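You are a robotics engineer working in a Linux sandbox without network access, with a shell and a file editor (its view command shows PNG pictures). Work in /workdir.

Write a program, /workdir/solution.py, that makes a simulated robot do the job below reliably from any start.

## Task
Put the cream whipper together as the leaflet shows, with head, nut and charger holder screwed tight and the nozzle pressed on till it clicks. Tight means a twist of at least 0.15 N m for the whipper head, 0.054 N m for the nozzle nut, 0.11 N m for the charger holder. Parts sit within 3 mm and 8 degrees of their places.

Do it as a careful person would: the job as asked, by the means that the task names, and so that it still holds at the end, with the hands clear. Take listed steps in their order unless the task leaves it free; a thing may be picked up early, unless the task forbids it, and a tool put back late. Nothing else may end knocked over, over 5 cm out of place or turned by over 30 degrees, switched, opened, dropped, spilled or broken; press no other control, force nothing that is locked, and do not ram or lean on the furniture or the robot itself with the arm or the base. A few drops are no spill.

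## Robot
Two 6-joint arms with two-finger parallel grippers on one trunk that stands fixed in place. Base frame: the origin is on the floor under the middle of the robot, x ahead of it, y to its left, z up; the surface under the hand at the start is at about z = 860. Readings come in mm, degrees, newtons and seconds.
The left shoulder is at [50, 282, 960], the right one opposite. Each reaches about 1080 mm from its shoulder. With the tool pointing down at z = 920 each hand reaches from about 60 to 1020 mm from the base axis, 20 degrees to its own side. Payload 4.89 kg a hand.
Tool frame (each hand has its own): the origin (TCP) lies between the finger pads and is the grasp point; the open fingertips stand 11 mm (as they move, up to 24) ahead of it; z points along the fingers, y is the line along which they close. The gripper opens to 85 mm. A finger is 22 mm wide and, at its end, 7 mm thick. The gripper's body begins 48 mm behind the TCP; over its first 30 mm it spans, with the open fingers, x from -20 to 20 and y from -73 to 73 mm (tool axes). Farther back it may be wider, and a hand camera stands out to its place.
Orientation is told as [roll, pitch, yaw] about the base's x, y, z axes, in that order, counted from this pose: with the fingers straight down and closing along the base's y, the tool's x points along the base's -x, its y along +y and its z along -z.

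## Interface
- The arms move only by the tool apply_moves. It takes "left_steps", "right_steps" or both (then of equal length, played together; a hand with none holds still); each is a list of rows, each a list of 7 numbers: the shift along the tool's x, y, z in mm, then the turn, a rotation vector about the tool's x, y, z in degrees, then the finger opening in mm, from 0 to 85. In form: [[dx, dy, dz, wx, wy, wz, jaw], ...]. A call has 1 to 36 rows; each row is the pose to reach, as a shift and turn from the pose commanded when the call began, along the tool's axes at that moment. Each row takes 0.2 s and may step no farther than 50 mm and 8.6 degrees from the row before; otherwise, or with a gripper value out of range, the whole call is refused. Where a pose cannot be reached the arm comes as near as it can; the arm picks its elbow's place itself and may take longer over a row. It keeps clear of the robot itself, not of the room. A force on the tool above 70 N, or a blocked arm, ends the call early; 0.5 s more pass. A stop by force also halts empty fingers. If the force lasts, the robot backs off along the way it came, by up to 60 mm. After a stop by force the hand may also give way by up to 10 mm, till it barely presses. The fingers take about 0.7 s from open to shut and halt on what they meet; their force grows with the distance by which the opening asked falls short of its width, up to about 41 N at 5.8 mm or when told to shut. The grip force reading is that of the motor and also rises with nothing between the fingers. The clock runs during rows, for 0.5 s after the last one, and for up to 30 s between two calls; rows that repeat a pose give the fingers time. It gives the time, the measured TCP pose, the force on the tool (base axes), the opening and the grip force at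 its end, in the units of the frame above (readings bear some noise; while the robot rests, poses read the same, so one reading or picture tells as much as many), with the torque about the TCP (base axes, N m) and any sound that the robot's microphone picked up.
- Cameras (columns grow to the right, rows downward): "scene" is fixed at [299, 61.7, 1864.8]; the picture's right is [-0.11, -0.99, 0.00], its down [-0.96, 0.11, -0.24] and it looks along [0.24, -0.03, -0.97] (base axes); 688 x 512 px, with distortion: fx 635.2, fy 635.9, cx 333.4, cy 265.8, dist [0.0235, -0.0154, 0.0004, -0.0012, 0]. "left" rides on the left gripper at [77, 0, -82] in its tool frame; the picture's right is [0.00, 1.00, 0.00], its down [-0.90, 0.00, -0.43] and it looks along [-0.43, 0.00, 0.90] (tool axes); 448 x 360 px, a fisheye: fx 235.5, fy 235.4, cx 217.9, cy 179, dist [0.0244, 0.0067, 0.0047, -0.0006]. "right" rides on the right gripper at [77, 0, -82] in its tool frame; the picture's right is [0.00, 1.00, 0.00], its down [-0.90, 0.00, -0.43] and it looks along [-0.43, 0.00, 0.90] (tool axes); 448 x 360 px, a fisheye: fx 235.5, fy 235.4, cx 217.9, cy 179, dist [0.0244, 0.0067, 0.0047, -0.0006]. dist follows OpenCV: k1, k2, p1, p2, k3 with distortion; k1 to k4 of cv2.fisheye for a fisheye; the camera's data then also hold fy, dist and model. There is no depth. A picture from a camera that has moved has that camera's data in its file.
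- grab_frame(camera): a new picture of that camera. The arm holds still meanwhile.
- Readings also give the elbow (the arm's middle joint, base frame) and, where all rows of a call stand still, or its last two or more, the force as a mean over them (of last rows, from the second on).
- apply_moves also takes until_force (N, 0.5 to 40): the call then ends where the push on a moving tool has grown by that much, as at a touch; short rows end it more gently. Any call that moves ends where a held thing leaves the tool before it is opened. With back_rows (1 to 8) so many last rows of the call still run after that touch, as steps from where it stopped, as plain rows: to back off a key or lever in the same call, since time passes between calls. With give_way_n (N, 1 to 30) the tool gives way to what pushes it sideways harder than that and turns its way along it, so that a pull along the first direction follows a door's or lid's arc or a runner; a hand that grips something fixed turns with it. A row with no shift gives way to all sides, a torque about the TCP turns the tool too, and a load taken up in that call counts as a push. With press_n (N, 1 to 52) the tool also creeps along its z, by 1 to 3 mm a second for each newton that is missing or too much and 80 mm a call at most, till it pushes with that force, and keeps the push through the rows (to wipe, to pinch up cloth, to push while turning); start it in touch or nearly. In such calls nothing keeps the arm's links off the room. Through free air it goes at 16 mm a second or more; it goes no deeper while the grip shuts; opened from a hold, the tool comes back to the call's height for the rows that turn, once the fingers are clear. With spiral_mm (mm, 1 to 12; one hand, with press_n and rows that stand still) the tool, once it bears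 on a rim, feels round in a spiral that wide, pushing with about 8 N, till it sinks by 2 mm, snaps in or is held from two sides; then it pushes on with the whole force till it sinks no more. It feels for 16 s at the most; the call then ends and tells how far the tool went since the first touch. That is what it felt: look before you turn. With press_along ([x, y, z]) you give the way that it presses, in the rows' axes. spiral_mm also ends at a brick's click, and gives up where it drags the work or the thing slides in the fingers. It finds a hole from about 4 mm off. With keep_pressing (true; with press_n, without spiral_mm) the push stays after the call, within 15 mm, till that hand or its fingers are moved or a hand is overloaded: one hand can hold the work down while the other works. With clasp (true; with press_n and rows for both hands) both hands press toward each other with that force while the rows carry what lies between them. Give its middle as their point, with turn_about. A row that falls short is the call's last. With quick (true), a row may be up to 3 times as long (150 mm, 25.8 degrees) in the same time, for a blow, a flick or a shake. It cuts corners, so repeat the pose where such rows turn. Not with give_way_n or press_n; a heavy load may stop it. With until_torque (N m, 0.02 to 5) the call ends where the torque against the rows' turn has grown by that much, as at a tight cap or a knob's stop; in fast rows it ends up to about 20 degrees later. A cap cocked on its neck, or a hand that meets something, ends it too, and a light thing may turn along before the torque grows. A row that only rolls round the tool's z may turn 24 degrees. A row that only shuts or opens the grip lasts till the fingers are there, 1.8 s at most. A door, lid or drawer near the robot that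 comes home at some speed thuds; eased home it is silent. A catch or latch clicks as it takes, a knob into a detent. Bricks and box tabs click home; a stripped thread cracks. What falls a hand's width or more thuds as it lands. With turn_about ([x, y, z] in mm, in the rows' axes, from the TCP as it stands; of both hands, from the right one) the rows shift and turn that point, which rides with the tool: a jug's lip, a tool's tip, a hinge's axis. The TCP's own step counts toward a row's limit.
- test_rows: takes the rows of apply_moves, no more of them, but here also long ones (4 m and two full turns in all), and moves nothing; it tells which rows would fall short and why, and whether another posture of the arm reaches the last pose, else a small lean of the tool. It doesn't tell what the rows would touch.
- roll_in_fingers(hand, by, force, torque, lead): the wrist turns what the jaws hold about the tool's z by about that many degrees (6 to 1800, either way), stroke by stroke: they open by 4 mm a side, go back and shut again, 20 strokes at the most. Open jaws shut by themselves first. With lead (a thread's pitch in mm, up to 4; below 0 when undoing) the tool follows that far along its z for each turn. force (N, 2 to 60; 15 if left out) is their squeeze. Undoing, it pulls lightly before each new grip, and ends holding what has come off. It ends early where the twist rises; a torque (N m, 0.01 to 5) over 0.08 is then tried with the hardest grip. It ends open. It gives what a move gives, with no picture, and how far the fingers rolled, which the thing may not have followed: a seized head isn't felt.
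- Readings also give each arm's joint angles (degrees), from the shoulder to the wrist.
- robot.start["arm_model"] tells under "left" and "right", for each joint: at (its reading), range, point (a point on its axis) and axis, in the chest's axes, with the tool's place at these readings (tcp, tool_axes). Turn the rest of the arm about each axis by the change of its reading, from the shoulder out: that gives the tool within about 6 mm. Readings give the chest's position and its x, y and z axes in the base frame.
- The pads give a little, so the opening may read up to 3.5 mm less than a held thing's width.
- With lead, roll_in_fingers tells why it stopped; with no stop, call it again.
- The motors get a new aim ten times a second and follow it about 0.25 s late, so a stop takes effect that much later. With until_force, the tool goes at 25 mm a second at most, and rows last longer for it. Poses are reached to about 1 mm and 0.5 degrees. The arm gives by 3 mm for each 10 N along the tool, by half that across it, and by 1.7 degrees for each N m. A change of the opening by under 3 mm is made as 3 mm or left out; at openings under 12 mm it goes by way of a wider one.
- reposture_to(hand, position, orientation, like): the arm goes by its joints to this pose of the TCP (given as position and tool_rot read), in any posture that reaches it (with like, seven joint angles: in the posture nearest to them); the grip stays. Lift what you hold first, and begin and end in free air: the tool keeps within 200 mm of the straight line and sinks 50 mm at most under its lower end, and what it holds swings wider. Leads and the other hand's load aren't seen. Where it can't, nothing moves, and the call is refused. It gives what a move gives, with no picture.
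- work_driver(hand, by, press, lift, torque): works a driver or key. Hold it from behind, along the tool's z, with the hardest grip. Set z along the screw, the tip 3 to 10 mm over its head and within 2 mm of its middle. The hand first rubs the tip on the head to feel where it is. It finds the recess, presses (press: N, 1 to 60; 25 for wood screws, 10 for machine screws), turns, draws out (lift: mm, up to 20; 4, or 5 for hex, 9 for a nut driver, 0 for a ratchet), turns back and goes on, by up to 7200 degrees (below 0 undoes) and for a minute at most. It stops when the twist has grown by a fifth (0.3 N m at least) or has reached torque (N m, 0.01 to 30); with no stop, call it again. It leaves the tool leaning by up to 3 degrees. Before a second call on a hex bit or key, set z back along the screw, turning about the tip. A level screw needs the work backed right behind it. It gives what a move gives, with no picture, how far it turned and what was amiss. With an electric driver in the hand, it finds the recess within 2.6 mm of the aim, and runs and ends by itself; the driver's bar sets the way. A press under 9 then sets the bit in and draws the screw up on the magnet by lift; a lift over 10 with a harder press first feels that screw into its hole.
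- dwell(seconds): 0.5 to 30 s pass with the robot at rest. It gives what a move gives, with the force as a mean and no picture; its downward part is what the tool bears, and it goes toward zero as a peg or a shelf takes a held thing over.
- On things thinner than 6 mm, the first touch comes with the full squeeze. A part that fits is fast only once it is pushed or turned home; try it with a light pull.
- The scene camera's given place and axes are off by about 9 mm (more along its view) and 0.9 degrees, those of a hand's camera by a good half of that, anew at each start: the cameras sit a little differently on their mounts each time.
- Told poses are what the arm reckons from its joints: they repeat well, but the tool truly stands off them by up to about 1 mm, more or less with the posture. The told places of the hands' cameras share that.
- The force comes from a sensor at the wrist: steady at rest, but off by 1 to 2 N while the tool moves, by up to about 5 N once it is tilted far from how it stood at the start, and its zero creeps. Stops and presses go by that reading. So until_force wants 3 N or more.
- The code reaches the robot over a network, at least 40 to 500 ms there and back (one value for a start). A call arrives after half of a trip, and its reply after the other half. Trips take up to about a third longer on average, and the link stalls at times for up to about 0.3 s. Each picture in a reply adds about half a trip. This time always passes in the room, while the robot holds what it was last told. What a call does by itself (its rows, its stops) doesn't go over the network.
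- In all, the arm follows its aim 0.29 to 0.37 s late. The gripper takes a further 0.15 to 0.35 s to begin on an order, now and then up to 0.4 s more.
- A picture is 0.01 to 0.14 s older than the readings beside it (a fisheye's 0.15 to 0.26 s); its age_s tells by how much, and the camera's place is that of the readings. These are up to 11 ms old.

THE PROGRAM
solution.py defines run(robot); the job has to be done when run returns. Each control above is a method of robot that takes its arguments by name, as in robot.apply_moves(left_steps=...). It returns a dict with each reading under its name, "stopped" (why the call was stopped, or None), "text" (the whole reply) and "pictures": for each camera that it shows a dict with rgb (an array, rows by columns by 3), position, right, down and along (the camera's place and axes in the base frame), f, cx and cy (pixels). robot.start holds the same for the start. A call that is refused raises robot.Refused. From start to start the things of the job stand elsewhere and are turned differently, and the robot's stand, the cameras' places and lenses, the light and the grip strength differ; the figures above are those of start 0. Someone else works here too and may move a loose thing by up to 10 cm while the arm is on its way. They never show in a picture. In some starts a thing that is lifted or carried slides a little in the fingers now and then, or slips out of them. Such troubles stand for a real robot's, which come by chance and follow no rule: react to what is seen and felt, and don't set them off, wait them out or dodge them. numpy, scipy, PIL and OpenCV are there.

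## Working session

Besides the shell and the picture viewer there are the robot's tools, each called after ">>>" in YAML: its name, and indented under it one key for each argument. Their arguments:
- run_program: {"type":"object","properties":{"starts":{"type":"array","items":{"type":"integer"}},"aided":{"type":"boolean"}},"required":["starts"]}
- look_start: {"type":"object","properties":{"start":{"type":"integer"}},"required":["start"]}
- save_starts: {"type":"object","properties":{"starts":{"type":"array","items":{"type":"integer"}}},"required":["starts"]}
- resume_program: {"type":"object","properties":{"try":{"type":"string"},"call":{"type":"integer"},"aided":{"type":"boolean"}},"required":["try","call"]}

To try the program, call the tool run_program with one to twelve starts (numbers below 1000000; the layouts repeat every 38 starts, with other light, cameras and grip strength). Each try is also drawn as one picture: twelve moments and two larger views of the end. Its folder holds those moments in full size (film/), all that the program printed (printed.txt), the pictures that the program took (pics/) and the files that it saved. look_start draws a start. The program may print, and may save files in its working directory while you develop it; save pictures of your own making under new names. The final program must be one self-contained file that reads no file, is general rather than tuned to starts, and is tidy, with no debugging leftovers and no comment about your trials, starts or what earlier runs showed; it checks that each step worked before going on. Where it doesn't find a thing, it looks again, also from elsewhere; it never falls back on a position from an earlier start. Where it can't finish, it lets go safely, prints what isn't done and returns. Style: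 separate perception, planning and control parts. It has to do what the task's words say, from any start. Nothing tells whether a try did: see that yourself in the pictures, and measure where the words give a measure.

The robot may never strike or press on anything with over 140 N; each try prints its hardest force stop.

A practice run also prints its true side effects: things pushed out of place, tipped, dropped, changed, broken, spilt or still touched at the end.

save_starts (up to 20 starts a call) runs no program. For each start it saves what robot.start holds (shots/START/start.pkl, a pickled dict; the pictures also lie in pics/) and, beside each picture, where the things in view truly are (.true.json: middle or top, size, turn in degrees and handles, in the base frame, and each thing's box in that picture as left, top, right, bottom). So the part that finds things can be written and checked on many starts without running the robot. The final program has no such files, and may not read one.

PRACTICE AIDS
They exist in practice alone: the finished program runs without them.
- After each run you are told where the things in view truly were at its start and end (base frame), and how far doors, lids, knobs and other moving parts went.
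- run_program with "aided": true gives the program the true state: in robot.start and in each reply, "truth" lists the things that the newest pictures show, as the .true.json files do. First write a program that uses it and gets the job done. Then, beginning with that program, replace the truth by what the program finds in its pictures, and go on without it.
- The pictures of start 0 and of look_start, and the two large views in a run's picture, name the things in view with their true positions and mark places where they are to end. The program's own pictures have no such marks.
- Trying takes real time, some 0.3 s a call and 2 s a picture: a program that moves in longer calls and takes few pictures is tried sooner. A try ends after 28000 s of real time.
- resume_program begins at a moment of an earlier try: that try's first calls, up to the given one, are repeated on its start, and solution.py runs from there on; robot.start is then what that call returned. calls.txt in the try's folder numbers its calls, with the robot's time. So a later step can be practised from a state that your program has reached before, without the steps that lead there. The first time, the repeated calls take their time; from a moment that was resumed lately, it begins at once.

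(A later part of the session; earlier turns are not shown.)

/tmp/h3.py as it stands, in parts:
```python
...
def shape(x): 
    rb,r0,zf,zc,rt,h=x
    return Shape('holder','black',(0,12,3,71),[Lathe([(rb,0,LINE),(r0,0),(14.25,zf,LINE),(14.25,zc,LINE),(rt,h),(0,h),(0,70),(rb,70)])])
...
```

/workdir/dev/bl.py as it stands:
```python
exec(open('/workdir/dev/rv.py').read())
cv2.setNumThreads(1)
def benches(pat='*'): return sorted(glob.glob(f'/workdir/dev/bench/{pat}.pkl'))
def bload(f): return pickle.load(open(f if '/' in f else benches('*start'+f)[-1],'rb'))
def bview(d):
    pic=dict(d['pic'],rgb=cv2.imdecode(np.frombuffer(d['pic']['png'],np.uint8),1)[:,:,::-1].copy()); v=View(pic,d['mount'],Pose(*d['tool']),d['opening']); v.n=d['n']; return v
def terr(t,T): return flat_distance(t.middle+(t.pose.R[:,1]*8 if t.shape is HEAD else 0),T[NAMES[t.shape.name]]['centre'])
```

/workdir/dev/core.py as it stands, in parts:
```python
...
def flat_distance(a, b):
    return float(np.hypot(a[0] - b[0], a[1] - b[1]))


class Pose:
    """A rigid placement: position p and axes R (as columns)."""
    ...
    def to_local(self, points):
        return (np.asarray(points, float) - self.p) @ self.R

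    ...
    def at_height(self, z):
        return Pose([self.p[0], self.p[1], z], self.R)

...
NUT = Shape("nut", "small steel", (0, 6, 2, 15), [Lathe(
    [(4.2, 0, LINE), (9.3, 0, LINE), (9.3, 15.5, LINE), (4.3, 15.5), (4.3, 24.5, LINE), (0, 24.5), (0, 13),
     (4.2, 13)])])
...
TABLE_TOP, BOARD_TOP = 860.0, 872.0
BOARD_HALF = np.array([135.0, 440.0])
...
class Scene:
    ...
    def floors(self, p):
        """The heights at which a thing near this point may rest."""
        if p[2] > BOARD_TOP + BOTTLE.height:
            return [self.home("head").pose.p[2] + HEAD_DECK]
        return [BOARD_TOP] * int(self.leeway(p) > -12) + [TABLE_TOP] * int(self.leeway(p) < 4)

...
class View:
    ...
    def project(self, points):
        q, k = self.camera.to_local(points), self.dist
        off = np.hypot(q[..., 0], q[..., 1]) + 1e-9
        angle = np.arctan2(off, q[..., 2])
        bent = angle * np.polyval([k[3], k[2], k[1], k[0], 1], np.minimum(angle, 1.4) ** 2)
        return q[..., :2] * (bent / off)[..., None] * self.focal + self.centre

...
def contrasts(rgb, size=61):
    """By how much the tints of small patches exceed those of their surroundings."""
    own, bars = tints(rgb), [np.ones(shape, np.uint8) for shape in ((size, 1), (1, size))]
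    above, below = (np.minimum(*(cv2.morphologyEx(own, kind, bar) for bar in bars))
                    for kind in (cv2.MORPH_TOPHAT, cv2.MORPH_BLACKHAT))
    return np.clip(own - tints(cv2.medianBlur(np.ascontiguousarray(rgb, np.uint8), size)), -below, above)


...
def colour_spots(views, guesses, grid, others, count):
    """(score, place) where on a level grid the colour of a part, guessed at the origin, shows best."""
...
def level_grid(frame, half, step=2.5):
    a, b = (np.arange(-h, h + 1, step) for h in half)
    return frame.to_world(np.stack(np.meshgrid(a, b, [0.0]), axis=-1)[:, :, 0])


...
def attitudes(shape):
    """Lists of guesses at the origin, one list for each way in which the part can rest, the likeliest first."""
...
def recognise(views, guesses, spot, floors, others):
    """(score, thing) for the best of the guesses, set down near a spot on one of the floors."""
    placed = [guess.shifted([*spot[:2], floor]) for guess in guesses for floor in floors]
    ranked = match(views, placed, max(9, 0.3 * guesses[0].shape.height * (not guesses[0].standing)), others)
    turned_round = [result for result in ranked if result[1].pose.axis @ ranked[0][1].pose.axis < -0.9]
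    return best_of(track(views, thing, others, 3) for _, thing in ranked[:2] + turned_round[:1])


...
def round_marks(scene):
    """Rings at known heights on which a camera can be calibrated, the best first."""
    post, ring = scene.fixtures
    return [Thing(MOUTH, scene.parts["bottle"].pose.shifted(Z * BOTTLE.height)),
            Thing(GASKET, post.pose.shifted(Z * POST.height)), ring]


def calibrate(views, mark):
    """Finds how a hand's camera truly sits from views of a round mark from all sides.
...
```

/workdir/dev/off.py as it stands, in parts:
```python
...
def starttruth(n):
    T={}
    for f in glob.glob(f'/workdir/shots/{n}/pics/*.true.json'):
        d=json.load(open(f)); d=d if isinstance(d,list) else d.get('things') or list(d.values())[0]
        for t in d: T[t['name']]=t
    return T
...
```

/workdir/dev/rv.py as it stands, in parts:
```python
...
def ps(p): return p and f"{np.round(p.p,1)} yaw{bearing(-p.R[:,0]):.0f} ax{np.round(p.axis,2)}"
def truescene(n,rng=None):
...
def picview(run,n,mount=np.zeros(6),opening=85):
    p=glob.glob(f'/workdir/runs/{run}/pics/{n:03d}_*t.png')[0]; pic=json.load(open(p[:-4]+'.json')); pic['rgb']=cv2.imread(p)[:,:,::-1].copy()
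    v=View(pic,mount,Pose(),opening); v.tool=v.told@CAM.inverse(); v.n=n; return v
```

```bash
cd /workdir; cat dev/off.py; cat dev/bench.py; cat src/b_view.py | sed -n 1,110p
```

```text
import sys,json,glob,pickle,time; sys.path.insert(0,'/workdir/dev')
exec(open('/workdir/dev/core.py').read()); exec(open('/workdir/dev/dbg.py').read())
CAM=Pose([77,0,-82],np.column_stack([[0,1,0],unit([-.903,0,-.43]),unit([-.43,0,.903])]))
def load(path,mount=np.zeros(6),opening=85):
    d=json.load(open(path.replace('.png','')+'.json')); d['rgb']=cv2.imread(path.replace('.png','')+'.png')[:,:,::-1].copy()
    v=View(d,mount,None,opening); v.tool=v.told@CAM.inverse()
    return v
def dataset(n):
    f=glob.glob(f'/workdir/runs/*_start{n}/data.pkl'); return pickle.load(open(sorted(f)[-1],'rb'))
def asview(d,mount=np.zeros(6)):
    return View(d['pic'],mount,Pose(*d['tool']) if d['tool'] else None,d['opening'])
def startviews(n):
    s=pickle.load(open(f'/workdir/shots/{n}/start.pkl','rb'))
    return [View(s['pictures'][h],np.zeros(6),tool_pose(s[h+'_position']),85) for h in('left','right')]
def starttruth(n):
    T={}
    for f in glob.glob(f'/workdir/shots/{n}/pics/*.true.json'):
        d=json.load(open(f)); d=d if isinstance(d,list) else d.get('things') or list(d.values())[0]
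        for t in d: T[t['name']]=t
    return T
SETS=[38,39,40,41,43,44,45,46,47]
SHAPES={s.name:s for s in (BOTTLE,TUBE,GASKET,HEAD,NUT,NOZZLE,CHARGER,HOLDER)}
# python3 dev/bench.py what names [patch.py] : what in s(urvey) c(lose) h(over)
import os; os.environ['OMP_NUM_THREADS']=os.environ['OPENBLAS_NUM_THREADS']='1'
exec(open('/workdir/dev/bl.py').read())
import multiprocessing as mp
what,names=sys.argv[1],sys.argv[2].split(',')
for f in sys.argv[3:]: exec(open(f).read())
def scene_after(B,n):
    d=next((d for d in B['V'].values() if d['n']>n),B['V'][n]); s=getscene(d); T=B['V'][n]['truth']; s.fitted=list(B['V'][n]['fitted'])
    for k in list(s.parts):
        if k not in s.fitted and NAMES[k] in T and terr(s.parts[k],T)>15: del s.parts[k]
    return s,T
def work(f):
    B=bload(f); V=B['V']; tag=B['run'].split('start')[1]; out=[]
    if 's' in what:
        for ns in B['surveys'][:13 if tag=='127' else 3]:
            s,T=scene_after(B,ns[-1]); vs=None
            for name in names:
                if name in s.fitted or NAMES[name] not in T or not 850<T[NAMES[name]]['centre'][2]<930: continue
                if flat_distance(V[ns[0]]['truth'].get(NAMES[name],T[NAMES[name]])['centre'],T[NAMES[name]]['centre'])>4: continue
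                vs=vs or [bview(V[n]) for n in ns[:6]]
                order=list(PARTS); known=s.fixtures+[t for k,t in s.parts.items() if k in s.fitted or order.index(k)<order.index(name)]
                r=candidates(vs,attitudes(PARTS[name]),s,known)
                out.append(('s',name,f'{tag}:{ns[-1]}',max([x for x,t in r if terr(t,T)<9],default=0),max([x for x,t in r if terr(t,T)>=20],default=0)))
    if 'c' in what:
        for ns,name in B['close']:
            d=V[ns[-1]]; s=getscene(d); T=d['truth']
            if name not in names or flat_distance(V[ns[0]]['truth'][NAMES[name]]['centre'],T[NAMES[name]]['centre'])>1.5: continue
            vs=[bview(V[n]) for n in ns]; th=s.parts[name]; g=T[NAMES[name]]
            r=[recognise(vs,gs,th.middle,s.floors(th.middle),s.others(name)) for gs in attitudes(th.shape)]
            if terr(th,T)>30: out.append(('absent',name,f'{tag}:{ns[-1]}',0,max(x for x,t in r))); continue
            if terr(th,T)>10: continue
            ok=lambda t: name=='gasket' and abs(t.middle[2]-g['centre'][2])<5 or name!='gasket' and abs(np.degrees(np.arccos(t.pose.axis[2].clip(-1,1)))-g['tilt'])<30
            x,t=best_of(z for z in r if ok(z[1]))
            out.append(('c',name,f'{tag}:{ns[-1]}',x,max([x for x,t in r if not ok(t)],default=0),terr(t,T) if t else 99))
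    if 'h' in what:
        for ns,name in B['hover']:
            d=V[ns[0]]; s=getscene(d); T=d['truth']
            if name in names and name in s.parts and terr(s.parts[name],T)<3:
                v=bview(d); x,t=track([v],s.parts[name],s.others(name),6)
                out.append(('h',name,f'{tag}:{ns[-1]}',x,track([v],s.parts[name].shifted(unit(v.tool.R[:,0]*[1,1,0])*(30+PARTS[name].height)),s.others(name),6)[0],terr(t,T)))
    if 'n' in what:
        ns=sorted(V)
        for a,b in zip(ns,ns[1:]):
            d=V[b]; T=d['truth']; f=list(d['fitted'])
            if V[a]['fitted']!=d['fitted'] or b-a>4 or d['load'] or V[a]['arm']!=d['arm'] or f[-1] not in ('nut','nozzle'): continue
            s=getscene(d)
            if terr(s.parts['head'],T)>4 or any(flat_distance(V[n]['pic']['position'],s.parts['head'].middle)>130 for n in (a,b)): continue
            vs=[bview(V[a]),bview(d)]; x,t=track(vs,s.landmark,s.on_landmark,6)
            if x<.3 or not all(v.in_picture(v.project(t.middle)) for v in vs): continue
            s.move_whipper(t); s.seat('nozzle'); *earlier,previous,newest=(s.parts[k] for k in s.fitted)
            x,t=gauge(vs,newest,earlier,9); y=track(vs,previous,earlier,3)[0]; on=NAMES['nozzle'] in T and abs(T[NAMES['nozzle']]['centre'][2]-1064)<8
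            if on: out.append(('n','on',f'{tag}:{b}',x,max(.3,y-.08),abs(t.middle[2]-T[NAMES['nozzle']]['centre'][2])))
            elif abs(T.get(NAMES['nut'],{'centre':[0,0,0]})['centre'][2]-1040)<3: out.append(('n','off',f'{tag}:{b}',max(.3,y-.08),x))
    if 'g' in what:
        ns=sorted(V)
        for a,b in zip(ns,ns[1:]):
            d=V[b]; T=d['truth']; f=list(d['fitted'])
            if V[a]['fitted']!=d['fitted'] or b-a>4 or d['load'] or V[a]['arm']!=d['arm'] or f[-1]!='holder': continue
            s=getscene(d); vs=[bview(V[a]),bview(d)]; x,t=track(vs,s.landmark,s.on_landmark,6)
            if x<.3: continue
            s.move_whipper(t); s.seat('holder'); e=terr(t,T); out.append(('g','head',f'{tag}:{b}',x,0,e))
            x,t=gauge(vs,s.parts['holder'],[s.parts[k] for k in s.fitted[:-2]],14)
            out.append(('g','holder',f'{tag}:{b}',x,0,abs(t.pose.p[2]-T[NAMES['holder']]['foot_top_z'][0])))
    if 'w' in what:
        ns=sorted(V)
        for a,b in zip(ns,ns[1:]):
            d=V[b]; T=d['truth']; f=list(d['fitted'])
            if V[a]['fitted']!=d['fitted'] or b-a>4 or d['load'] or V[a]['arm']!=d['arm'] or f[-1] not in names or 'bottle' not in d['parts'] or len(d['parts'])<3: continue
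            s=getscene(d); L=s.landmark
            if terr(L,T)>4 or NAMES[f[-1]] in T and terr(s.parts[f[-1]],T)>6 or any(flat_distance(V[n]['tool'][0],L.middle)>12 for n in (a,b)): continue
            vs=[bview(V[a]),bview(d)]; x,t=find_whipper(vs,s); e=terr(t,T)
            s.move_whipper(L.shifted(heading(b*77)*25)); y,u=track(vs,s.landmark,s.on_landmark,6); z,u=find_whipper(vs,s)
            out.append(('w',f[-1],f'{tag}:{b}',x,y,e)); out.append(('wfar',f[-1],f'{tag}:{b}',z,0,terr(u,T)))
    if 'f' in what:
        for ns,name in B['close']:
            d=V[ns[-1]]; s=getscene(d); T=d['truth']
            if name not in names or not 60<T[NAMES[name]]['tilt']<120 or flat_distance(V[ns[0]]['truth'][NAMES[name]]['centre'],T[NAMES[name]]['centre'])>1.5 or terr(s.parts[name],T)>10: continue
            nxt=getscene(next(x for x in V.values() if x['n']>ns[-1])).parts.get(name)
            if nxt is None or nxt.standing: continue
            good=nxt.pose.axis*(-1 if (tag,name)==('192','holder') else 1)
            vs=[bview(V[n]) for n in ns]; th=s.parts[name]; O=s.others(name)
            x,t=recognise(vs,list(attitudes(th.shape))[1],th.middle,s.floors(th.middle),O); r=[]
            for sign in (1,-1):
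                u=lying(th.shape,np.array([*t.middle[:2],t.bottom]),bearing(t.pose.axis*sign*np.sign(t.pose.axis@good)))
                r.append(track(vs,u,O,6))
            out.append(('flip',name,f'{tag}:{ns[-1]}',r[0][0],r[1][0],terr(r[0][1],T))); out.append(('asis',name,f'{tag}:{ns[-1]}',x*(t.pose.axis@good>0),r[1][0],terr(t,T)))
    return out
t0=time.time()
with mp.Pool(2) as p: R=sum(p.map(work,benches(os.environ.get('PAT','*')),1),[])
pickle.dump(R,open('/tmp/benchR.pkl','wb'))
for k in sorted({r[:2] for r in R}):
    r=[x for x in R if x[:2]==k]; a=np.array([x[3:] for x in r]); m=a[:,0]-a[:,1]
    print(*k,len(r),'true',np.percentile(a[:,0],[0,5,25,50]),'false',np.percentile(a[:,1],[50,95,100]),'wrong',int((m<0).sum()),*(['err',np.percentile(a[:,2],[50,95,100])] if a.shape[1]>2 else []),' '.join(f'{r[i][2]}={a[i,0]:.2f}/{a[i,1]:.2f}' for i in np.argsort(m)[:5]))
print(f'{time.time()-t0:.0f}s')

# ======================================================================================
# Perception
# ======================================================================================

def fingertip(opening):
    """How far the fingertips stand ahead of the TCP at this opening."""
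    return 24.0 - 57.15 + np.sqrt(57.15 ** 2 - (opening / 2 - 6.0) ** 2)


def finger_boxes(opening):
    """Lowest and highest corners, in the tool's frame, of boxes round the pads and their links."""
    half, tip = opening / 2, fingertip(opening)
    pad = [(-11.5, half - 0.5, tip - 42), (11.5, half + 8, tip + 0.5)]
    link = [(-20, min(half, 12), -60), (20, half + 30, tip - 37)]
    return np.sort(np.array([pad, link, np.multiply(pad, [1, -1, 1]), np.multiply(link, [1, -1, 1])]), axis=1)


class View:
    """One picture with its camera model; mount corrects the told place of the camera."""

    def __init__(self, picture, mount, tool, opening):
        self.rgb, self.tool, self.fingers = picture["rgb"], tool, finger_boxes(opening)
        u, _, v = np.linalg.svd(np.column_stack([picture["right"], picture["down"], picture["along"]]))
        self.told = Pose(picture["position"], u @ v)
        self.focal = np.array([picture["f"], picture["fy"]])
        self.centre = np.array([picture["cx"], picture["cy"]])
        self.dist = np.array(picture["dist"], float)
        self.size = np.array(self.rgb.shape[1::-1])
        self.set_mount(mount)
        red, green, blue = cv2.split(cv2.GaussianBlur(self.rgb.astype(np.float32), (0, 0), 0.6))
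        self.tones = cv2.merge([(red + green + blue) / 3, 1.3 * (red - blue), 1.3 * (red - 2 * green + blue) / 2])
        self.edge_field, self.colours = edge_field(self.tones), colour_maps(self.rgb)

    def set_mount(self, mount):
        self.camera = self.told @ Pose(mount[:3], turn(mount[3:]))

    def project(self, points):
        q, k = self.camera.to_local(points), self.dist
        off = np.hypot(q[..., 0], q[..., 1]) + 1e-9
        angle = np.arctan2(off, q[..., 2])
        bent = angle * np.polyval([k[3], k[2], k[1], k[0], 1], np.minimum(angle, 1.4) ** 2)
        return q[..., :2] * (bent / off)[..., None] * self.focal + self.centre

    def pixel_size(self, point):
        return float(np.linalg.norm(point - self.camera.p) / self.focal[0])

    def in_picture(self, pixels):
        return np.all((pixels > 4) & (pixels < self.size - 5), axis=-1)

    def behind_hand(self, points):
        """Which points the camera's own gripper hides."""
        eye = self.tool.to_local(self.camera.p)
        way = self.tool.to_local(points) - eye + 1e-9
        ends = (self.fingers - eye)[:, :, None] / way
        enter, leave = ends.min(axis=1).max(axis=2), ends.max(axis=1).min(axis=2)
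        return ((enter < leave) & (enter < 1) & (leave > 0)).any(axis=0)

    def sees(self, points, others=()):
        seen = self.in_picture(self.project(points)) & ~self.behind_hand(points)
        for other in others:
            seen &= ~other.hides(points, self.camera.p)
        return seen

    def free_pixels(self, others):
        """1 where neither the gripper nor one of the other things covers the picture."""
        free = np.ones(self.rgb.shape[:2], np.float32)
        corners = [self.tool.to_world(np.stack(np.meshgrid(*box.T), axis=-1).reshape(-1, 3)) for box in self.fingers]
        for points in corners + [other.skin for other in others]:
            cv2.fillConvexPoly(free, cv2.convexHull(np.round(self.project(points)).astype(np.int32)), 0)
        return cv2.erode(free, np.ones((5, 5), np.uint8))

    def outline(self, thing, others=(), gap=2.5):
        """Visible edge points of a thing: base frame, pixels, and normals in the picture."""
        pose = thing.pose
        points, tangents = thing.shape.edges(pose.to_local(self.camera.p), gap * self.pixel_size(thing.middle))
        points, tangents = pose.to_world(points), tangents @ pose.R.T
        seen = self.sees(points, others)
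        points, pixels = points[seen], self.project(points[seen])
        way = unit(self.project(points + 0.1 * tangents[seen]) - pixels)
        return points, pixels, way[:, ::-1] * [-1, 1]

    def nearest_edges(self, pixels, normals, span):
        """Distance along each normal to the best edge within the span, and its strength (0 to 1)."""
        offsets = np.arange(-span - 0.75, span + 0.76, 0.25)
        line = pixels[:, None] + normals[:, None] * offsets[None, :, None]
        sideways = (normals[:, ::-1] * [-1, 1])[:, None]
        tones = sum(cv2.remap(self.tones, (line + k * sideways).astype(np.float32), None, cv2.INTER_CUBIC,
                              borderMode=cv2.BORDER_REPLICATE) for k in (-1, 0, 1)) / 3
        slope = np.linalg.norm(tones[:, 4:] - tones[:, :-4], axis=2)
        left, middle, right, offsets = slope[:, :-2], slope[:, 1:-1], slope[:, 2:], offsets[3:-3]
        merit = np.minimum(middle, 25) * np.exp(-0.7 * (offsets / span) ** 2) * (middle >= left) * (middle > right)
        best = np.arange(len(pixels)), merit.argmax(axis=1)
        fine = (left[best] - right[best]) / np.minimum(left[best] - 2 * middle[best] + right[best], -1e-6) / 8
        strength = np.clip((middle[best] - 2.5) / 12, 0, 1) * (merit[best] > 0)
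        return (offsets[best[1]] + np.clip(fine, -0.2, 0.2)), strength


def slide(direction, doubt):
    """A freedom of a fit: a shift along a direction, with the doubt about its first guess."""
    return np.concatenate([direction, np.zeros(3)]), doubt


def swing(axis, doubt):
    return np.concatenate([np.zeros(3), axis]), doubt


MOUNT_DOUBT = np.array([5.0, 5.0, 7.0, 0.5, 0.5, 0.5])
```

```bash
cd /workdir; cat > /tmp/r262.py <<'E'
exec(open('/workdir/dev/rv.py').read())
run='052_start262'
s=truescene(34)
T=starttruth(34)
for k,t in T.items(): print(k,np.round(t['centre'],0),t.get('tilt'),t.get('yaw'))
print('board',ps(s.board), s.board.to_local(np.array([405,-392,880.])))
cal=[picview(run,n) for n in (22,24,27)]
for m in round_marks(s):
    d=flat_distance(m.middle,cal[0].tool.p); print(m.shape.name,d)
    if d<80:
        mount,mark,share=calibrate(cal,m); print(mount,share)
pickle.dump(mount,open('/tmp/m262.pkl','wb'))
known=s.fixtures+[s.parts['bottle']]
for ns in ((14,16,19,22,24,27),(220,222,224),(248,250,252),(276,278,280)):
    vs=[picview(run,n,mount) for n in ns]
    grid = level_grid((s.board @ Pose([-20, 0, 0])).at_height(BOARD_TOP), (175, 450))
    print(ns)
    for g in attitudes(NUT):
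        sp=colour_spots(vs,g,grid,known,12)
        print('  ',' '.join(f"{a:.2f}@{p[0]:.0f},{p[1]:.0f}" for a,p in sp))
        sc,t=recognise(vs,g,np.array([405,-392,872.]),s.floors(np.array([405,-392,872.])),known); print('   true',round(sc,2),ps(t.pose))
ims=[]
for n in (14,220,248):
    v=picview(run,n,mount); c=(v.colours[NUT.colour]*255).astype(np.uint8)
    ims.append(np.vstack([v.rgb[:,:,::-1],cv2.cvtColor(c,cv2.COLOR_GRAY2BGR)]))
cv2.imwrite('/tmp/a.png',np.hstack(ims))
E
time python3 /tmp/r262.py
```

```text
whipper bottle [ 601. -271.  939.] 0 93.0
measuring tube [ 484. -283.  898.] 0 179.0
head gasket [573.  33. 892.] 0 -102.0
gas charger [ 590. -439.  904.] 0 77.0
whipper head [628. -73. 894.] 0 157.0
nozzle nut [ 404. -394.  881.] 90 160.0
piping nozzle [512. -35. 880.] 90 107.0
charger holder [ 485. -148.  886.] 90 -138.0
dairy board [ 575. -193.  875.] 0 -102.0
board [ 567.3 -201.5  872. ] yaw167 ax[0. 0. 1.] [-116.23 -221.64    8.  ]
mouth 2.7666021277244663
[-0.76 -1.21 -1.44 -0.31  0.13  0.06] 0.8255865982613789
gasket 296.86314196810724
ring 64.03482943523584
[ 5.09 -1.72 -3.86  0.1   0.23  0.06] 0.33458952499269917
(14, 16, 19, 22, 24, 27)
   0.42@506,-21 0.25@501,-597 0.22@741,-136 0.21@489,-276 0.21@720,-151 0.19@699,-321 0.18@474,-114 0.18@470,-279 0.15@758,-60 0.14@586,63 0.13@369,-600 0.13@655,-42
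   true 0.2 [ 404.8 -396.7  872. ] yaw-180 ax[0. 0. 1.]
   0.39@507,-24 0.25@501,-597 0.23@489,-276 0.21@575,71 0.20@470,-279 0.17@476,-117 0.16@741,-136 0.14@697,-320 0.14@720,-151 0.13@369,-600 0.12@654,-44 0.12@438,-557
   true 0.21 [ 402.8 -387.   881.3] yaw-180 ax[-0.25 -0.97  0.  ]
(220, 222, 224)
   0.37@510,-22 0.34@659,-192 0.32@669,-137 0.21@585,-431 0.21@501,-594 0.20@437,-551 0.19@368,-605 0.19@643,-513 0.19@692,-319 0.17@632,-549 0.15@546,44 0.14@451,89
   true 0.2 [ 404.3 -386.3  872. ] yaw-180 ax[0. 0. 1.]
   0.44@508,-21 0.30@659,-192 0.25@499,-594 0.25@669,-137 0.20@369,-603 0.20@437,-551 0.19@587,-432 0.16@643,-511 0.16@694,-322 0.13@632,-549 0.12@728,-194 0.11@453,86
   true 0.27 [ 411.1 -389.5  881.3] yaw-180 ax[-0.93  0.37  0.  ]
(248, 250, 252)
   0.36@509,-19 0.33@703,-158 0.32@669,-125 0.32@639,-192 0.28@499,-596 0.27@698,-326 0.22@587,-432 0.20@778,28 0.19@675,-167 0.19@644,-532 0.19@698,-190 0.19@441,-555
   true 0.21 [ 403.5 -386.9  872. ] yaw-180 ax[0. 0. 1.]
   0.41@506,-18 0.29@501,-597 0.28@669,-125 0.26@639,-192 0.25@703,-158 0.22@698,-326 0.20@587,-432 0.19@441,-555 0.17@699,-108 0.17@675,-167 0.16@696,-189 0.16@777,25
   true 0.28 [ 417.3 -398.1  881.3] yaw-180 ax[-1.   -0.03  0.  ]
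(276, 278, 280)
   0.41@510,-22 0.29@677,-193 0.25@697,-126 0.22@497,-591 0.20@437,-549 0.20@587,-432 0.19@366,-604 0.15@724,-75 0.15@721,-226 0.15@736,-158 0.13@692,-319 0.13@546,44
   true 0.19 [ 403.5 -391.8  872. ] yaw-180 ax[0. 0. 1.]
   0.48@509,-19 0.34@676,-195 0.30@696,-131 0.27@497,-591 0.20@437,-549 0.20@589,-432 0.18@366,-602 0.16@736,-160 0.14@721,-226 0.14@723,-78 0.13@450,28 0.12@616,-407
   true 0.29 [ 405.  -383.5  881.3] yaw-180 ax[-0.2  -0.98  0.  ]
real	0m5.361s
user	0m6.211s
sys	0m0.292s
```

View /tmp/a.png

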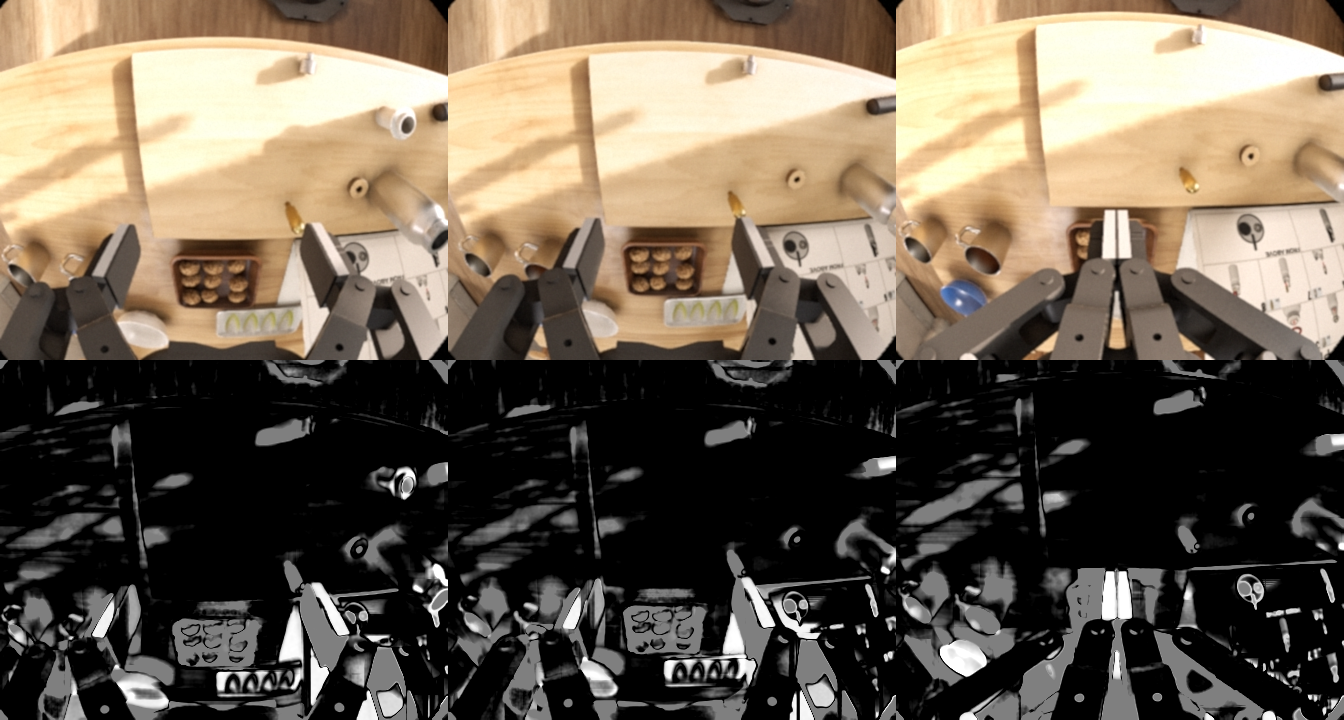

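```bash
cd /workdir; cat > /tmp/r262.py <<'E'
exec(open('/workdir/dev/rv.py').read())
for f in sys.argv[1:]: exec(open(f).read())
run='052_start262'
s=truescene(34)
cal=[picview(run,n) for n in (22,24,27)]
mount,mark,share=calibrate(cal,round_marks(s)[0])
known=s.fixtures+[s.parts['bottle']]
P=np.array([404,-394,872.])
for ns in ((14,16,19,22,24,27),(220,222,224),(248,250,252),(276,278,280)):
    vs=[picview(run,n,mount) for n in ns]
    grid = level_grid((s.board @ Pose([-20, 0, 0])).at_height(BOARD_TOP), (175, 450))
    print(ns)
    for g in attitudes(NUT):
        sp=[x for x in colour_spots(vs,g,grid,known,40) if s.board.to_local(x[1])[0] < BOARD_HALF[0] + 12]
        print('  ',' '.join(f"{a:.2f}@{p[0]:.0f},{p[1]:.0f}"+'*'*(flat_distance(p,P)<12) for a,p in sp[:12]))
        sc,t=recognise(vs,g,P,s.floors(P),known); print('   true',round(sc,2),ps(t.pose),np.round(t.middle))
ims=[]
for n in (14,220,248,276):
    v=picview(run,n,mount); c=(v.colours[NUT.colour]*255).astype(np.uint8)
    x,y=v.project(P+Z*9).astype(int); y=max(y,30)
    w,_,l=cv2.split(contrasts(v.rgb))
    f=lambda a: cv2.resize((a if a.ndim==3 else cv2.cvtColor(a,cv2.COLOR_GRAY2BGR))[y-30:y+30,x-50:x+30],None,fx=4,fy=4,interpolation=cv2.INTER_CUBIC)
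    ims.append(np.vstack([f(v.rgb[:,:,::-1].copy()),f(c),f((128+l*250).clip(0,255).astype(np.uint8))]))
cv2.imwrite('/tmp/a.png',np.hstack(ims))
E
time python3 /tmp/r262.py
```

```text
(14, 16, 19, 22, 24, 27)
   0.40@507,-26 0.28@590,-440 0.25@493,-290 0.25@476,-278 0.24@596,-311 0.23@502,-602 0.21@576,66 0.17@401,-394* 0.16@443,-560 0.14@722,-152 0.13@658,-50 0.11@632,-52
   true 0.25 [ 404.4 -396.1  872. ] yaw-180 ax[0. 0. 1.] [ 404. -396.  884.]
   0.53@506,-29 0.24@502,-602 0.24@576,63 0.24@479,-276 0.24@590,-440 0.24@493,-290 0.23@594,-310 0.14@443,-558 0.14@403,-395* 0.12@658,-50 0.11@724,-152 0.10@632,-52
   true 0.31 [ 412.2 -400.8  881.3] yaw-180 ax[-0.92  0.4   0.  ] [ 401. -396.  881.]
(220, 222, 224)
   0.38@514,-30 0.35@659,-194 0.33@670,-145 0.22@588,-439 0.21@499,-604 0.20@440,-560 0.18@693,-143 0.14@454,78 0.14@644,-519 0.14@465,73 0.12@404,-393* 0.11@432,83
   true 0.2 [ 405.6 -393.3  872. ] yaw-180 ax[0. 0. 1.] [ 406. -393.  884.]
   0.44@511,-30 0.33@659,-194 0.26@670,-145 0.25@502,-602 0.19@440,-560 0.18@588,-437 0.14@693,-143 0.12@644,-519 0.11@456,77 0.11@404,-393* 0.11@585,-193 0.10@588,-214
   true 0.29 [ 413.5 -396.2  881.3] yaw-180 ax[-0.92  0.38  0.  ] [ 402. -392.  881.]
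(248, 250, 252)
   0.49@704,-163 0.38@509,-27 0.30@672,-133 0.28@502,-604 0.26@642,-200 0.23@588,-439 0.22@676,-172 0.19@443,-560 0.18@699,-198 0.17@699,-116 0.14@675,-211 0.14@662,-100
   true 0.22 [ 405.5 -389.   872. ] yaw-180 ax[0. 0. 1.] [ 406. -389.  884.]
   0.42@509,-27 0.38@704,-163 0.29@502,-602 0.27@670,-132 0.21@642,-200 0.20@590,-440 0.19@674,-172 0.19@443,-560 0.17@699,-116 0.15@696,-197 0.11@584,-195 0.10@675,-211
   true 0.28 [ 413.9 -395.5  881.3] yaw-180 ax[-0.94  0.34  0.  ] [ 402. -391.  881.]
(276, 278, 280)
   0.43@512,-27 0.22@500,-599 0.21@438,-557 0.20@675,-190 0.18@691,-130 0.17@679,-206 0.15@590,-440 0.13@454,22 0.13@721,-88 0.12@489,142 0.10@465,73 0.08@361,-616
   true 0.2 [ 406.1 -398.6  872. ] yaw-180 ax[0. 0. 1.] [ 406. -399.  884.]
   0.49@509,-27 0.32@674,-195 0.26@500,-599 0.26@691,-132 0.20@439,-554 0.19@591,-437 0.13@451,20 0.12@721,-88 0.09@585,-193 0.09@483,141 0.08@448,-615 0.08@614,-412
   true 0.29 [ 407.2 -390.   881.3] yaw-180 ax[-0.16 -0.99  0.  ] [ 405. -402.  881.]
real	0m5.753s
user	0m6.326s
sys	0m0.255s
```

View /tmp/a.png

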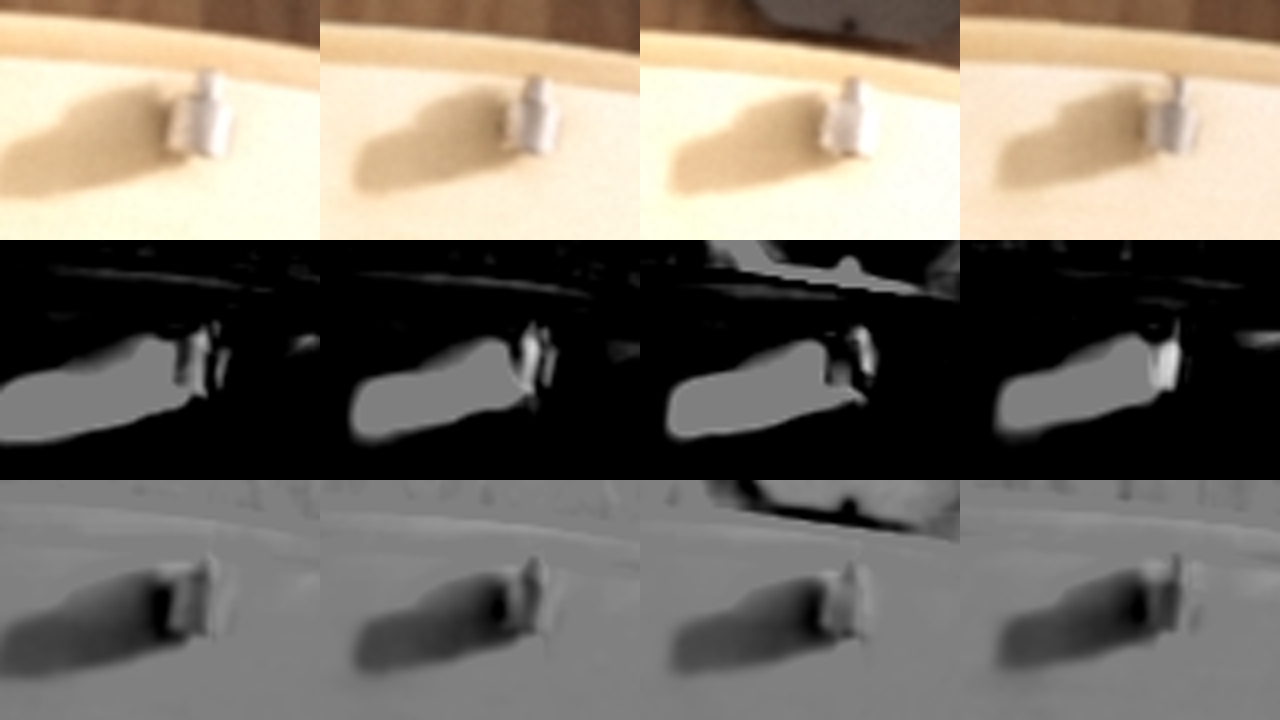

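View /tmp/a.png

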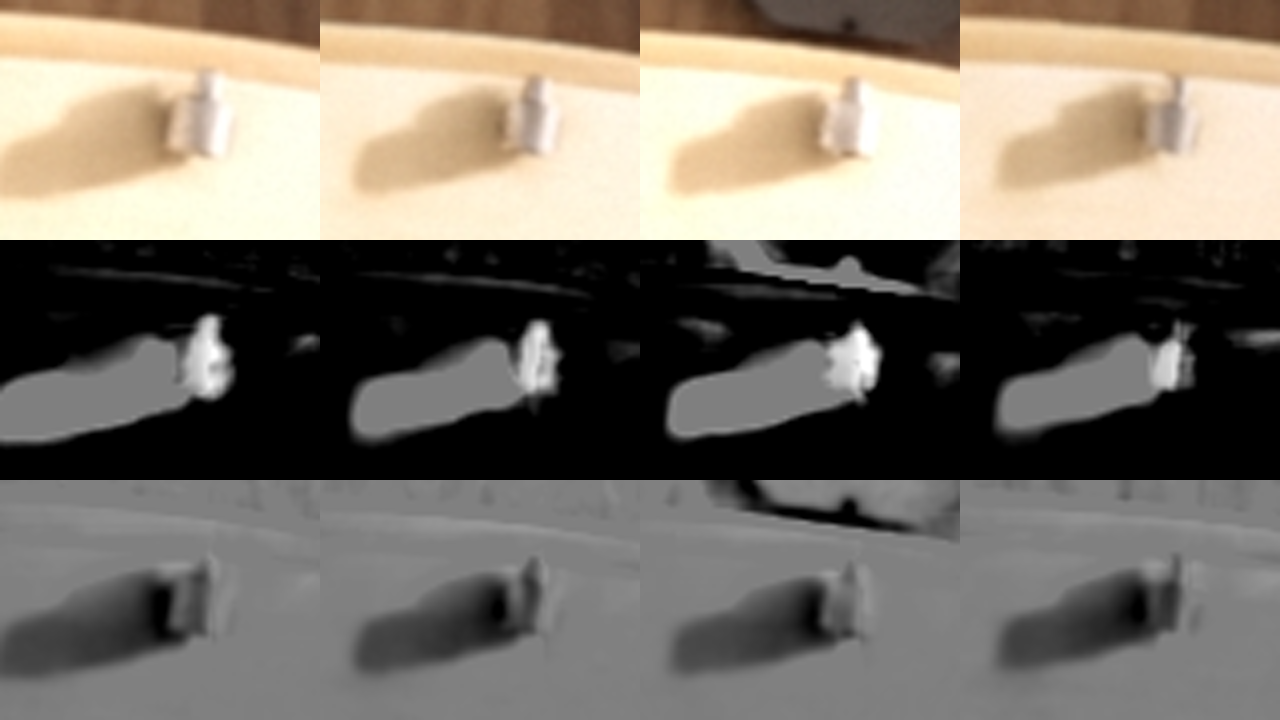

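```bash
cd /workdir; cat > dev/cand.py <<'E'
def candidates(views, ways, scene, others, height=None):
    grid = level_grid((scene.board @ Pose([-20, 0, 0])).at_height(height or BOARD_TOP), (175, 450))
    results = []
    for guesses in ways:
        found = [(shown, spot) for shown, spot in colour_spots(views, guesses, grid, others, 12)
                 if scene.board.to_local(spot)[0] < BOARD_HALF[0] + 12][:4]
        for shown, spot in found:
            if shown > 0.3 * found[0][0]:
                score, thing = recognise(views, guesses, spot, [height] if height else scene.floors(spot), others)
                results.append((score + 0.3 * shown, thing))
    return results
E
ls dev/bench | wc -l
for k in 0 3; do echo KL $k; KL=$k timeout 280 python3 dev/bench.py sch nut,nozzle dev/cand.py /tmp/pA.py; cp /tmp/benchR.pkl /tmp/benchR_$k.pkl; done
```

```text
56
KL 0
KL 3
```

```bash
cd /workdir; sed -n 260,565p src/g_job.py; grep -n "false_leads\|small steel\|small white" src/*.py
```

```text
        plan = plan_handling([arm], self.scene, name)
        try:
            self.hover(name, plan.grasp)
            self.check_still_there(name)
            self.take(name, plan.grasp)
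        except Blocked:
            arm.missed_grasps = arm.missed_grasps[-2:] + [plan.grasp]
            raise
        self.way_back, arm.missed_grasps = plan.grasp, []
        self.withdraw(20)
        if plan.release is not None:
            self.set_down(plan.release)
        return plan.release is None

    def hover(self, name, grasp):
        """Brings the open fingers to just above a part."""
        thing = self.scene.parts[name]
        opening, top = grip_on(thing.seen_from(grasp)).opening, thing.top
        self.cell.preshape(self.arm, opening)
        self.cell.go(self.arm, grasp.shifted(way_up(grasp) * (top + 14 - grasp.to_world(Z * fingertip(opening))[2])))

    def check_still_there(self, name):
        views, thing, others = [self.arm.view()], self.scene.parts[name], self.scene.others(name)
        score, seen = track(views, thing, others, 6)
        if score < FAINTLY_SEEN:
            raise Lost(f"the {name} is not under the fingers")
        if np.linalg.norm(seen.middle - thing.middle) > 3.5 and score > polish(views, thing, others)[0] + 0.12:
            self.scene.parts[name] = seen
            raise Setback(f"the {name} has shifted")

    def descend(self, grasp):
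        arm, up = self.arm, way_up(grasp)
        drop = up * ((arm.aim.p - grasp.p) @ up)
        if arm.feel(grasp.shifted(drop), -drop, force=6, pace=4) or np.linalg.norm(arm.pose.p - grasp.p) > 4:
            arm.aim = arm.pose
            raise Blocked("the fingers did not get all the way down")

    def take(self, name, grasp):
        """Closes the jaws on a part from just above; returns the torque sensor's zero.

        The gasket is so flat that the fingertips first feel for what it lies on.
        """
        arm, grip, zero = self.arm, grip_on(self.scene.parts[name].seen_from(grasp)), self.arm.twist
        self.descend(grasp)
        if name == "gasket":
            arm.feel(grasp, -Z * 4)
        zero = (zero + arm.twist) / 2
        if abs(arm.set_jaw(0) - grip.width) > grip.slack:
            raise Setback(f"the jaws did not close on the {name} as they should")
        load = self.scene.remove(name).seen_from(arm.pose)
        between_pads = load.pose.to_world(Z * load.pose.to_local(Z * 16)[2])
        arm.load = load.shifted(-Y * (between_pads[1] + grip.off_centre))
        return zero

    def let_go(self, opening=None):
        """Opens the jaws and enters the part in the scene where it was held."""
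        arm, load = self.arm, self.arm.load
        self.scene.parts[load.shape.name], arm.load, self.way_back = load.carried_by(arm.pose), None, None
        arm.ease()
        arm.set_jaw(opening or grip_on(load).opening)

    def withdraw(self, height):
        arm = self.arm
        arm.follow([arm.aim.shifted(way_up(arm.aim) * height * share) for share in (0.1, 0.3, 0.6, 1)])

    def set_down(self, release):
        arm, name = self.arm, self.arm.load.shape.name
        self.cell.go(arm, release.shifted(Z * 20))
        arm.feel(release.shifted(Z * 12), -Z * 40)
        self.let_go()
        self.withdraw(np.ptp(self.scene.parts[name].skin[:, 2]) + 15)

    def insert(self, name):
        """Carries the held part to its seat and lowers it until it bears."""
        cell, arm, seat = self.cell, self.arm, SEATS[name]
        seated = plan_insertion(arm, self.scene)
        cell.carry(arm, seated.shifted(Z * (seat.entry + CARRY_GAP)))
        self.on_seat, view, as_taken = True, arm.view(), arm.load
        if name == "gasket":
            arm.load = find_held_ring(view, arm.load)
        moved = cell.whipper_has_moved(arm, view)
        if moved:
            cell.look_at_whipper(arm)
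        if moved or arm.load is not as_taken:
            seated = plan_insertion(arm, self.scene)
            cell.go(arm, seated.shifted(Z * (seat.entry + CARRY_GAP)))
        if name == "gasket":
            arm.feel(seated.shifted(Z * (seat.entry + 8)), -Z * 8)
        else:
            self.find_hole(name, seated.shifted(Z * seat.touch))
        self.way_back = None

    def land(self, bearing_pose, rise):
        """Lowers the held part from that far above a pose; returns how much higher it came to bear."""
        arm, start = self.arm, bearing_pose.shifted(Z * rise)
        if arm.aim.p[2] < start.p[2]:
            arm.follow([arm.aim.at_height(start.p[2]), start])
        if not arm.feel(start, -Z * (rise + 6.5)) or arm.pose.p[2] < bearing_pose.p[2] - 4.5:
            raise Setback(f"the {arm.load.shape.name} did not meet its seat")
        return arm.pose.p[2] - bearing_pose.p[2]

    def find_hole(self, name, bearing_pose):
        """Sets the held part on its seat.

        Where it lands too high it is on a rim or has slid in the fingers: landings close by tell which.
        A shallow seat differs from its rim by less than a slide, so there the rim is felt first.
        """
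        seat, heights = SEATS[name], []
        step = min(0.6 * (seat.rim - seat.touch), self.MOST_SLIDE)
        rings = [(3, 1)] * (name in SHALLOW) + [(0, 1), (1.2, 6), (2.4, 9)]
        places = [bearing_pose.shifted(radius * heading(angle))
                  for radius, count in rings for angle in range(0, 360, 360 // count)]
        for place in places:
            heights.append(self.land(place, heights[-1] + 5.5 if heights else seat.entry - seat.touch + 9))
            rim = max(heights + [2 * step] * (name not in SHALLOW))
            if min(heights) < min(rim - step, self.MOST_SLIDE):
                break
        if min(heights) > self.MOST_SLIDE:
            raise Setback(f"the {name} does not go onto its seat")
        if min(heights) < heights[-1]:
            low = [place.p for place, height in zip(places, heights) if height < min(heights) + step / 2]
            if self.land(Pose(np.mean(low, axis=0), bearing_pose.R), heights[-1] + 3) > min(heights) + step:
                raise Setback(f"the {name} does not go onto its seat")

    def secure(self, name):
        """Sends the held part home from where it bears on its seat, and lets it go."""
        if name in THREADS:
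            self.run_down(name)
        else:
            if name == "nozzle":
                self.push_till_click((28, 36, 43))
            self.let_go(16 if name == "gasket" else None)
        self.withdraw(30)
        if name == "gasket":
            self.square_up()

    def run_down(self, name):
        """Screws the held part down, stroke by stroke, till it is snug.

        A thread beside the bottle's axis would swing the bottle about, so that is held once the thread has taken.
        """
        thread, home = THREADS[name], self.scene.home(name).pose.p
        gap = min(self.arm.load.carried_by(self.arm.pose).pose.p[2] - home[2], SEATS[name].touch)
        for count in itertools.count():
            arm, stroke = self.arm, self.arm.stroke(self.arm.angles)
            snug = arm.press(arm.rolled(stroke - 2, 12), self.push if count else thread.press, until_torque=thread.snug)
            gap -= thread.pitch * (stroke - arm.stroke(arm.angles)) / 360
            self.let_go()
            self.scene.seat(name, max(gap, 0))
            self.withdraw(thread.lift)
            if snug or gap < -2:
                return
            if count or SEATS[name].base == "bottle":
                grasp = plan_regrip(arm, self.scene, name).grasp
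                arm.roll_toward(grasp)
                self.take(name, grasp)
            else:
                self.withdraw(30)
                self.take_with_help(name, FULL_STROKE)

    @property
    def push(self):
        """The push on a part that is screwed; unless the bottle is held, that has to keep it from turning."""
        return 14 if self.cell.steadying is None else 5

    def take_with_help(self, name, stroke):
        """Grips a part on the whipper, with the other hand on the bottle if there is room; returns the twist's zero."""
        cell = self.cell
        plan = None if cell.steadying else plan_steadying(cell.arms, self.scene, name)
        if plan is not None:
            self.arm = cell.other(plan.arm)
            cell.steady(plan)
            cell.preshape(self.arm, 70)
            cell.look_at_whipper(self.arm)
        grasp = plan_regrip(self.arm, self.scene, name, stroke).grasp
        self.hover(name, grasp)
        return self.take(name, grasp)

    def push_till_click(self, forces):
        for force in forces:
            self.arm.press([self.arm.aim] * 6, force)
            if "snap" in self.cell.link.readings["text"]:
                return

    def square_up(self):
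        """Centres the gasket and the tube on the bottle's neck by two pinches across each other."""
        arm, width = self.arm, 2 * MOUTH.radius
        neck = self.scene.parts["bottle"].pose.p + Z * (BOTTLE.height - 6)
        first, second = plan_fingering(arm, self.scene, "gasket", neck, width, (0, -90))
        self.cell.preshape(arm, 70)
        self.cell.go(arm, first.shifted(Z * 28))
        self.descend(first)
        for pose in (first, second):
            arm.roll_toward(pose)
            arm.set_jaw(width - 3)
            arm.set_jaw(width + 14)
        self.withdraw(30)

    def touch_top(self, name):
        """Feels with shut fingertips how much too high a part sits on its seat; None if it isn't there."""
        arm, top = self.arm, self.scene.home(name).pose.p + Z * PARTS[name].height
        (pose,), rise = plan_fingering(arm, self.scene, name, top, 0), SEATS[name].entry + 5
        self.cell.preshape(arm, 0)
        self.cell.go(arm, pose.shifted(Z * rise))
        return arm.pose.p[2] - pose.p[2] if arm.feel(pose.shifted(Z * rise), -Z * (rise + 5)) else None

    def inspect(self, name):
        """The part as it sits on the whipper, or None if it isn't there; where the views leave doubt, it is felt."""
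        scene = self.scene
        scene.seat(name)
        self.cell.preshape(self.arm, 70)
        try:
            views = self.cell.look_at_whipper(self.arm)
        except Lost:
            if scene.landmark.shape.name == name:
                return None
            raise
        seen = None if name == "nut" else find_newest(views, scene)
        if name not in TOLD_BY_TOUCH or (seen is not None and scene.is_home(seen)):
            return seen
        high = self.touch_top(name)
        self.withdraw(20)
        return None if high is None else scene.parts[name].shifted(Z * high)

    def finish(self, name):
        """Checks that a part sits as it should, and makes it tight if it is screwed."""
        self.on_seat = True
        scene, seen = self.scene, self.inspect(name)
        if seen is None:
            self.on_seat = False
            scene.remove(name)
            raise Lost(f"the {name} is not on the whipper")
        if not scene.is_home(seen):
            scene.parts[name] = seen
            self.mend(name)
            raise Setback(f"the {name} did not sit right")
        if name in THREADS and not self.tighten(name):
            self.mend(name)
            raise Setback(f"the {name} did not come tight")

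    def mend(self, name):
        """Works on a part that sits too high, askew or loose."""
        if name == "gasket":
            self.square_up()
        elif name == "nozzle":
            if self.touch_top(name) is not None:
                self.push_till_click((40, 52))
                self.arm.ease()
        elif name in THREADS:
            self.take_with_help(name, LAST_STROKE)
            back = self.arm.rolled(self.arm.stroke(self.arm.angles) - 330, 12)
            self.arm.press(back, self.push, until_torque=THREADS[name].tight)
            self.secure(name)
        else:
            grasp = plan_regrip(self.arm, self.scene, name, LAST_STROKE).grasp
            self.hover(name, grasp)
            self.take(name, grasp)
            self.withdraw(SEATS[name].entry + 10)
            self.insert(name)
            self.secure(name)

    def tighten(self, name):
        """Twists a snug part on in small steps; True if it came tight."""
        thread, zero, twists = THREADS[name], self.take_with_help(name, LAST_STROKE), [0.0]
        while twists[-1] < thread.tight and len(twists) < LAST_STROKE / 2:
            self.arm.press(self.arm.rolled(2, 2), self.push)
            twists.append(self.arm.twist - zero)
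        self.let_go()
        self.scene.seat(name)
        self.free_hands()
        return twists[-1] >= thread.tight or sorted(twists)[-4] >= thread.enough

    def free_hands(self):
        """Puts back what the hand holds, or leaves it on its seat, and draws the hands away."""
        arm = self.arm
        if arm.load is not None and self.way_back is not None:
            self.on_seat = False
            with contextlib.suppress(Setback):
                self.withdraw(SEATS[arm.load.shape.name].entry + 10)
                self.set_down(self.way_back)
        with contextlib.suppress(Setback):
            if arm.load is not None:
                arm.feel(arm.aim, Z * (TABLE_TOP - arm.load.carried_by(arm.aim).bottom), pace=2)
                self.let_go()
            elif arm.jaw < arm.opening - 2:
                arm.set_jaw(arm.opening + 12)
            self.withdraw(45)
            self.cell.release_bottle()


def run(robot):
    cell, to_do = Cell(robot), list(SEATS)
    try:
        cell.find_table()
        cell.set_up()
        job = Job(cell)
        job.bring_in()
        while to_do:
            job.fit(to_do[0])
            to_do.pop(0)
        print("The whipper is put together.")
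    except (Setback, Impasse) as reason:
        print(f"Stopped: {reason}. Not fitted: {', '.join(to_do)}.")
    for arm in cell.arms:
        with contextlib.suppress(Setback):
            cell.park(arm)
src/a_shapes.py:266:NUT = Shape("nut", "small steel", (0, 6, 2, 15), [Lathe(
src/a_shapes.py:269:NOZZLE = Shape("nozzle", "small white", (3, 7, 2, 26), [Lathe(
src/a_shapes.py:419:        self.steadying_arm, self.false_leads = [], []
src/c_find.py:39:            "white": white, "small white": np.max([white, 0.6 * whiter, 0.25 * unlike], axis=0),
src/c_find.py:40:            "steel": steel, "small steel": unlike * (1 + steel) / 2}
src/c_find.py:212:                                 for lead in scene.false_leads)
src/g_job.py:154:            scene.false_leads.append(thing)
```

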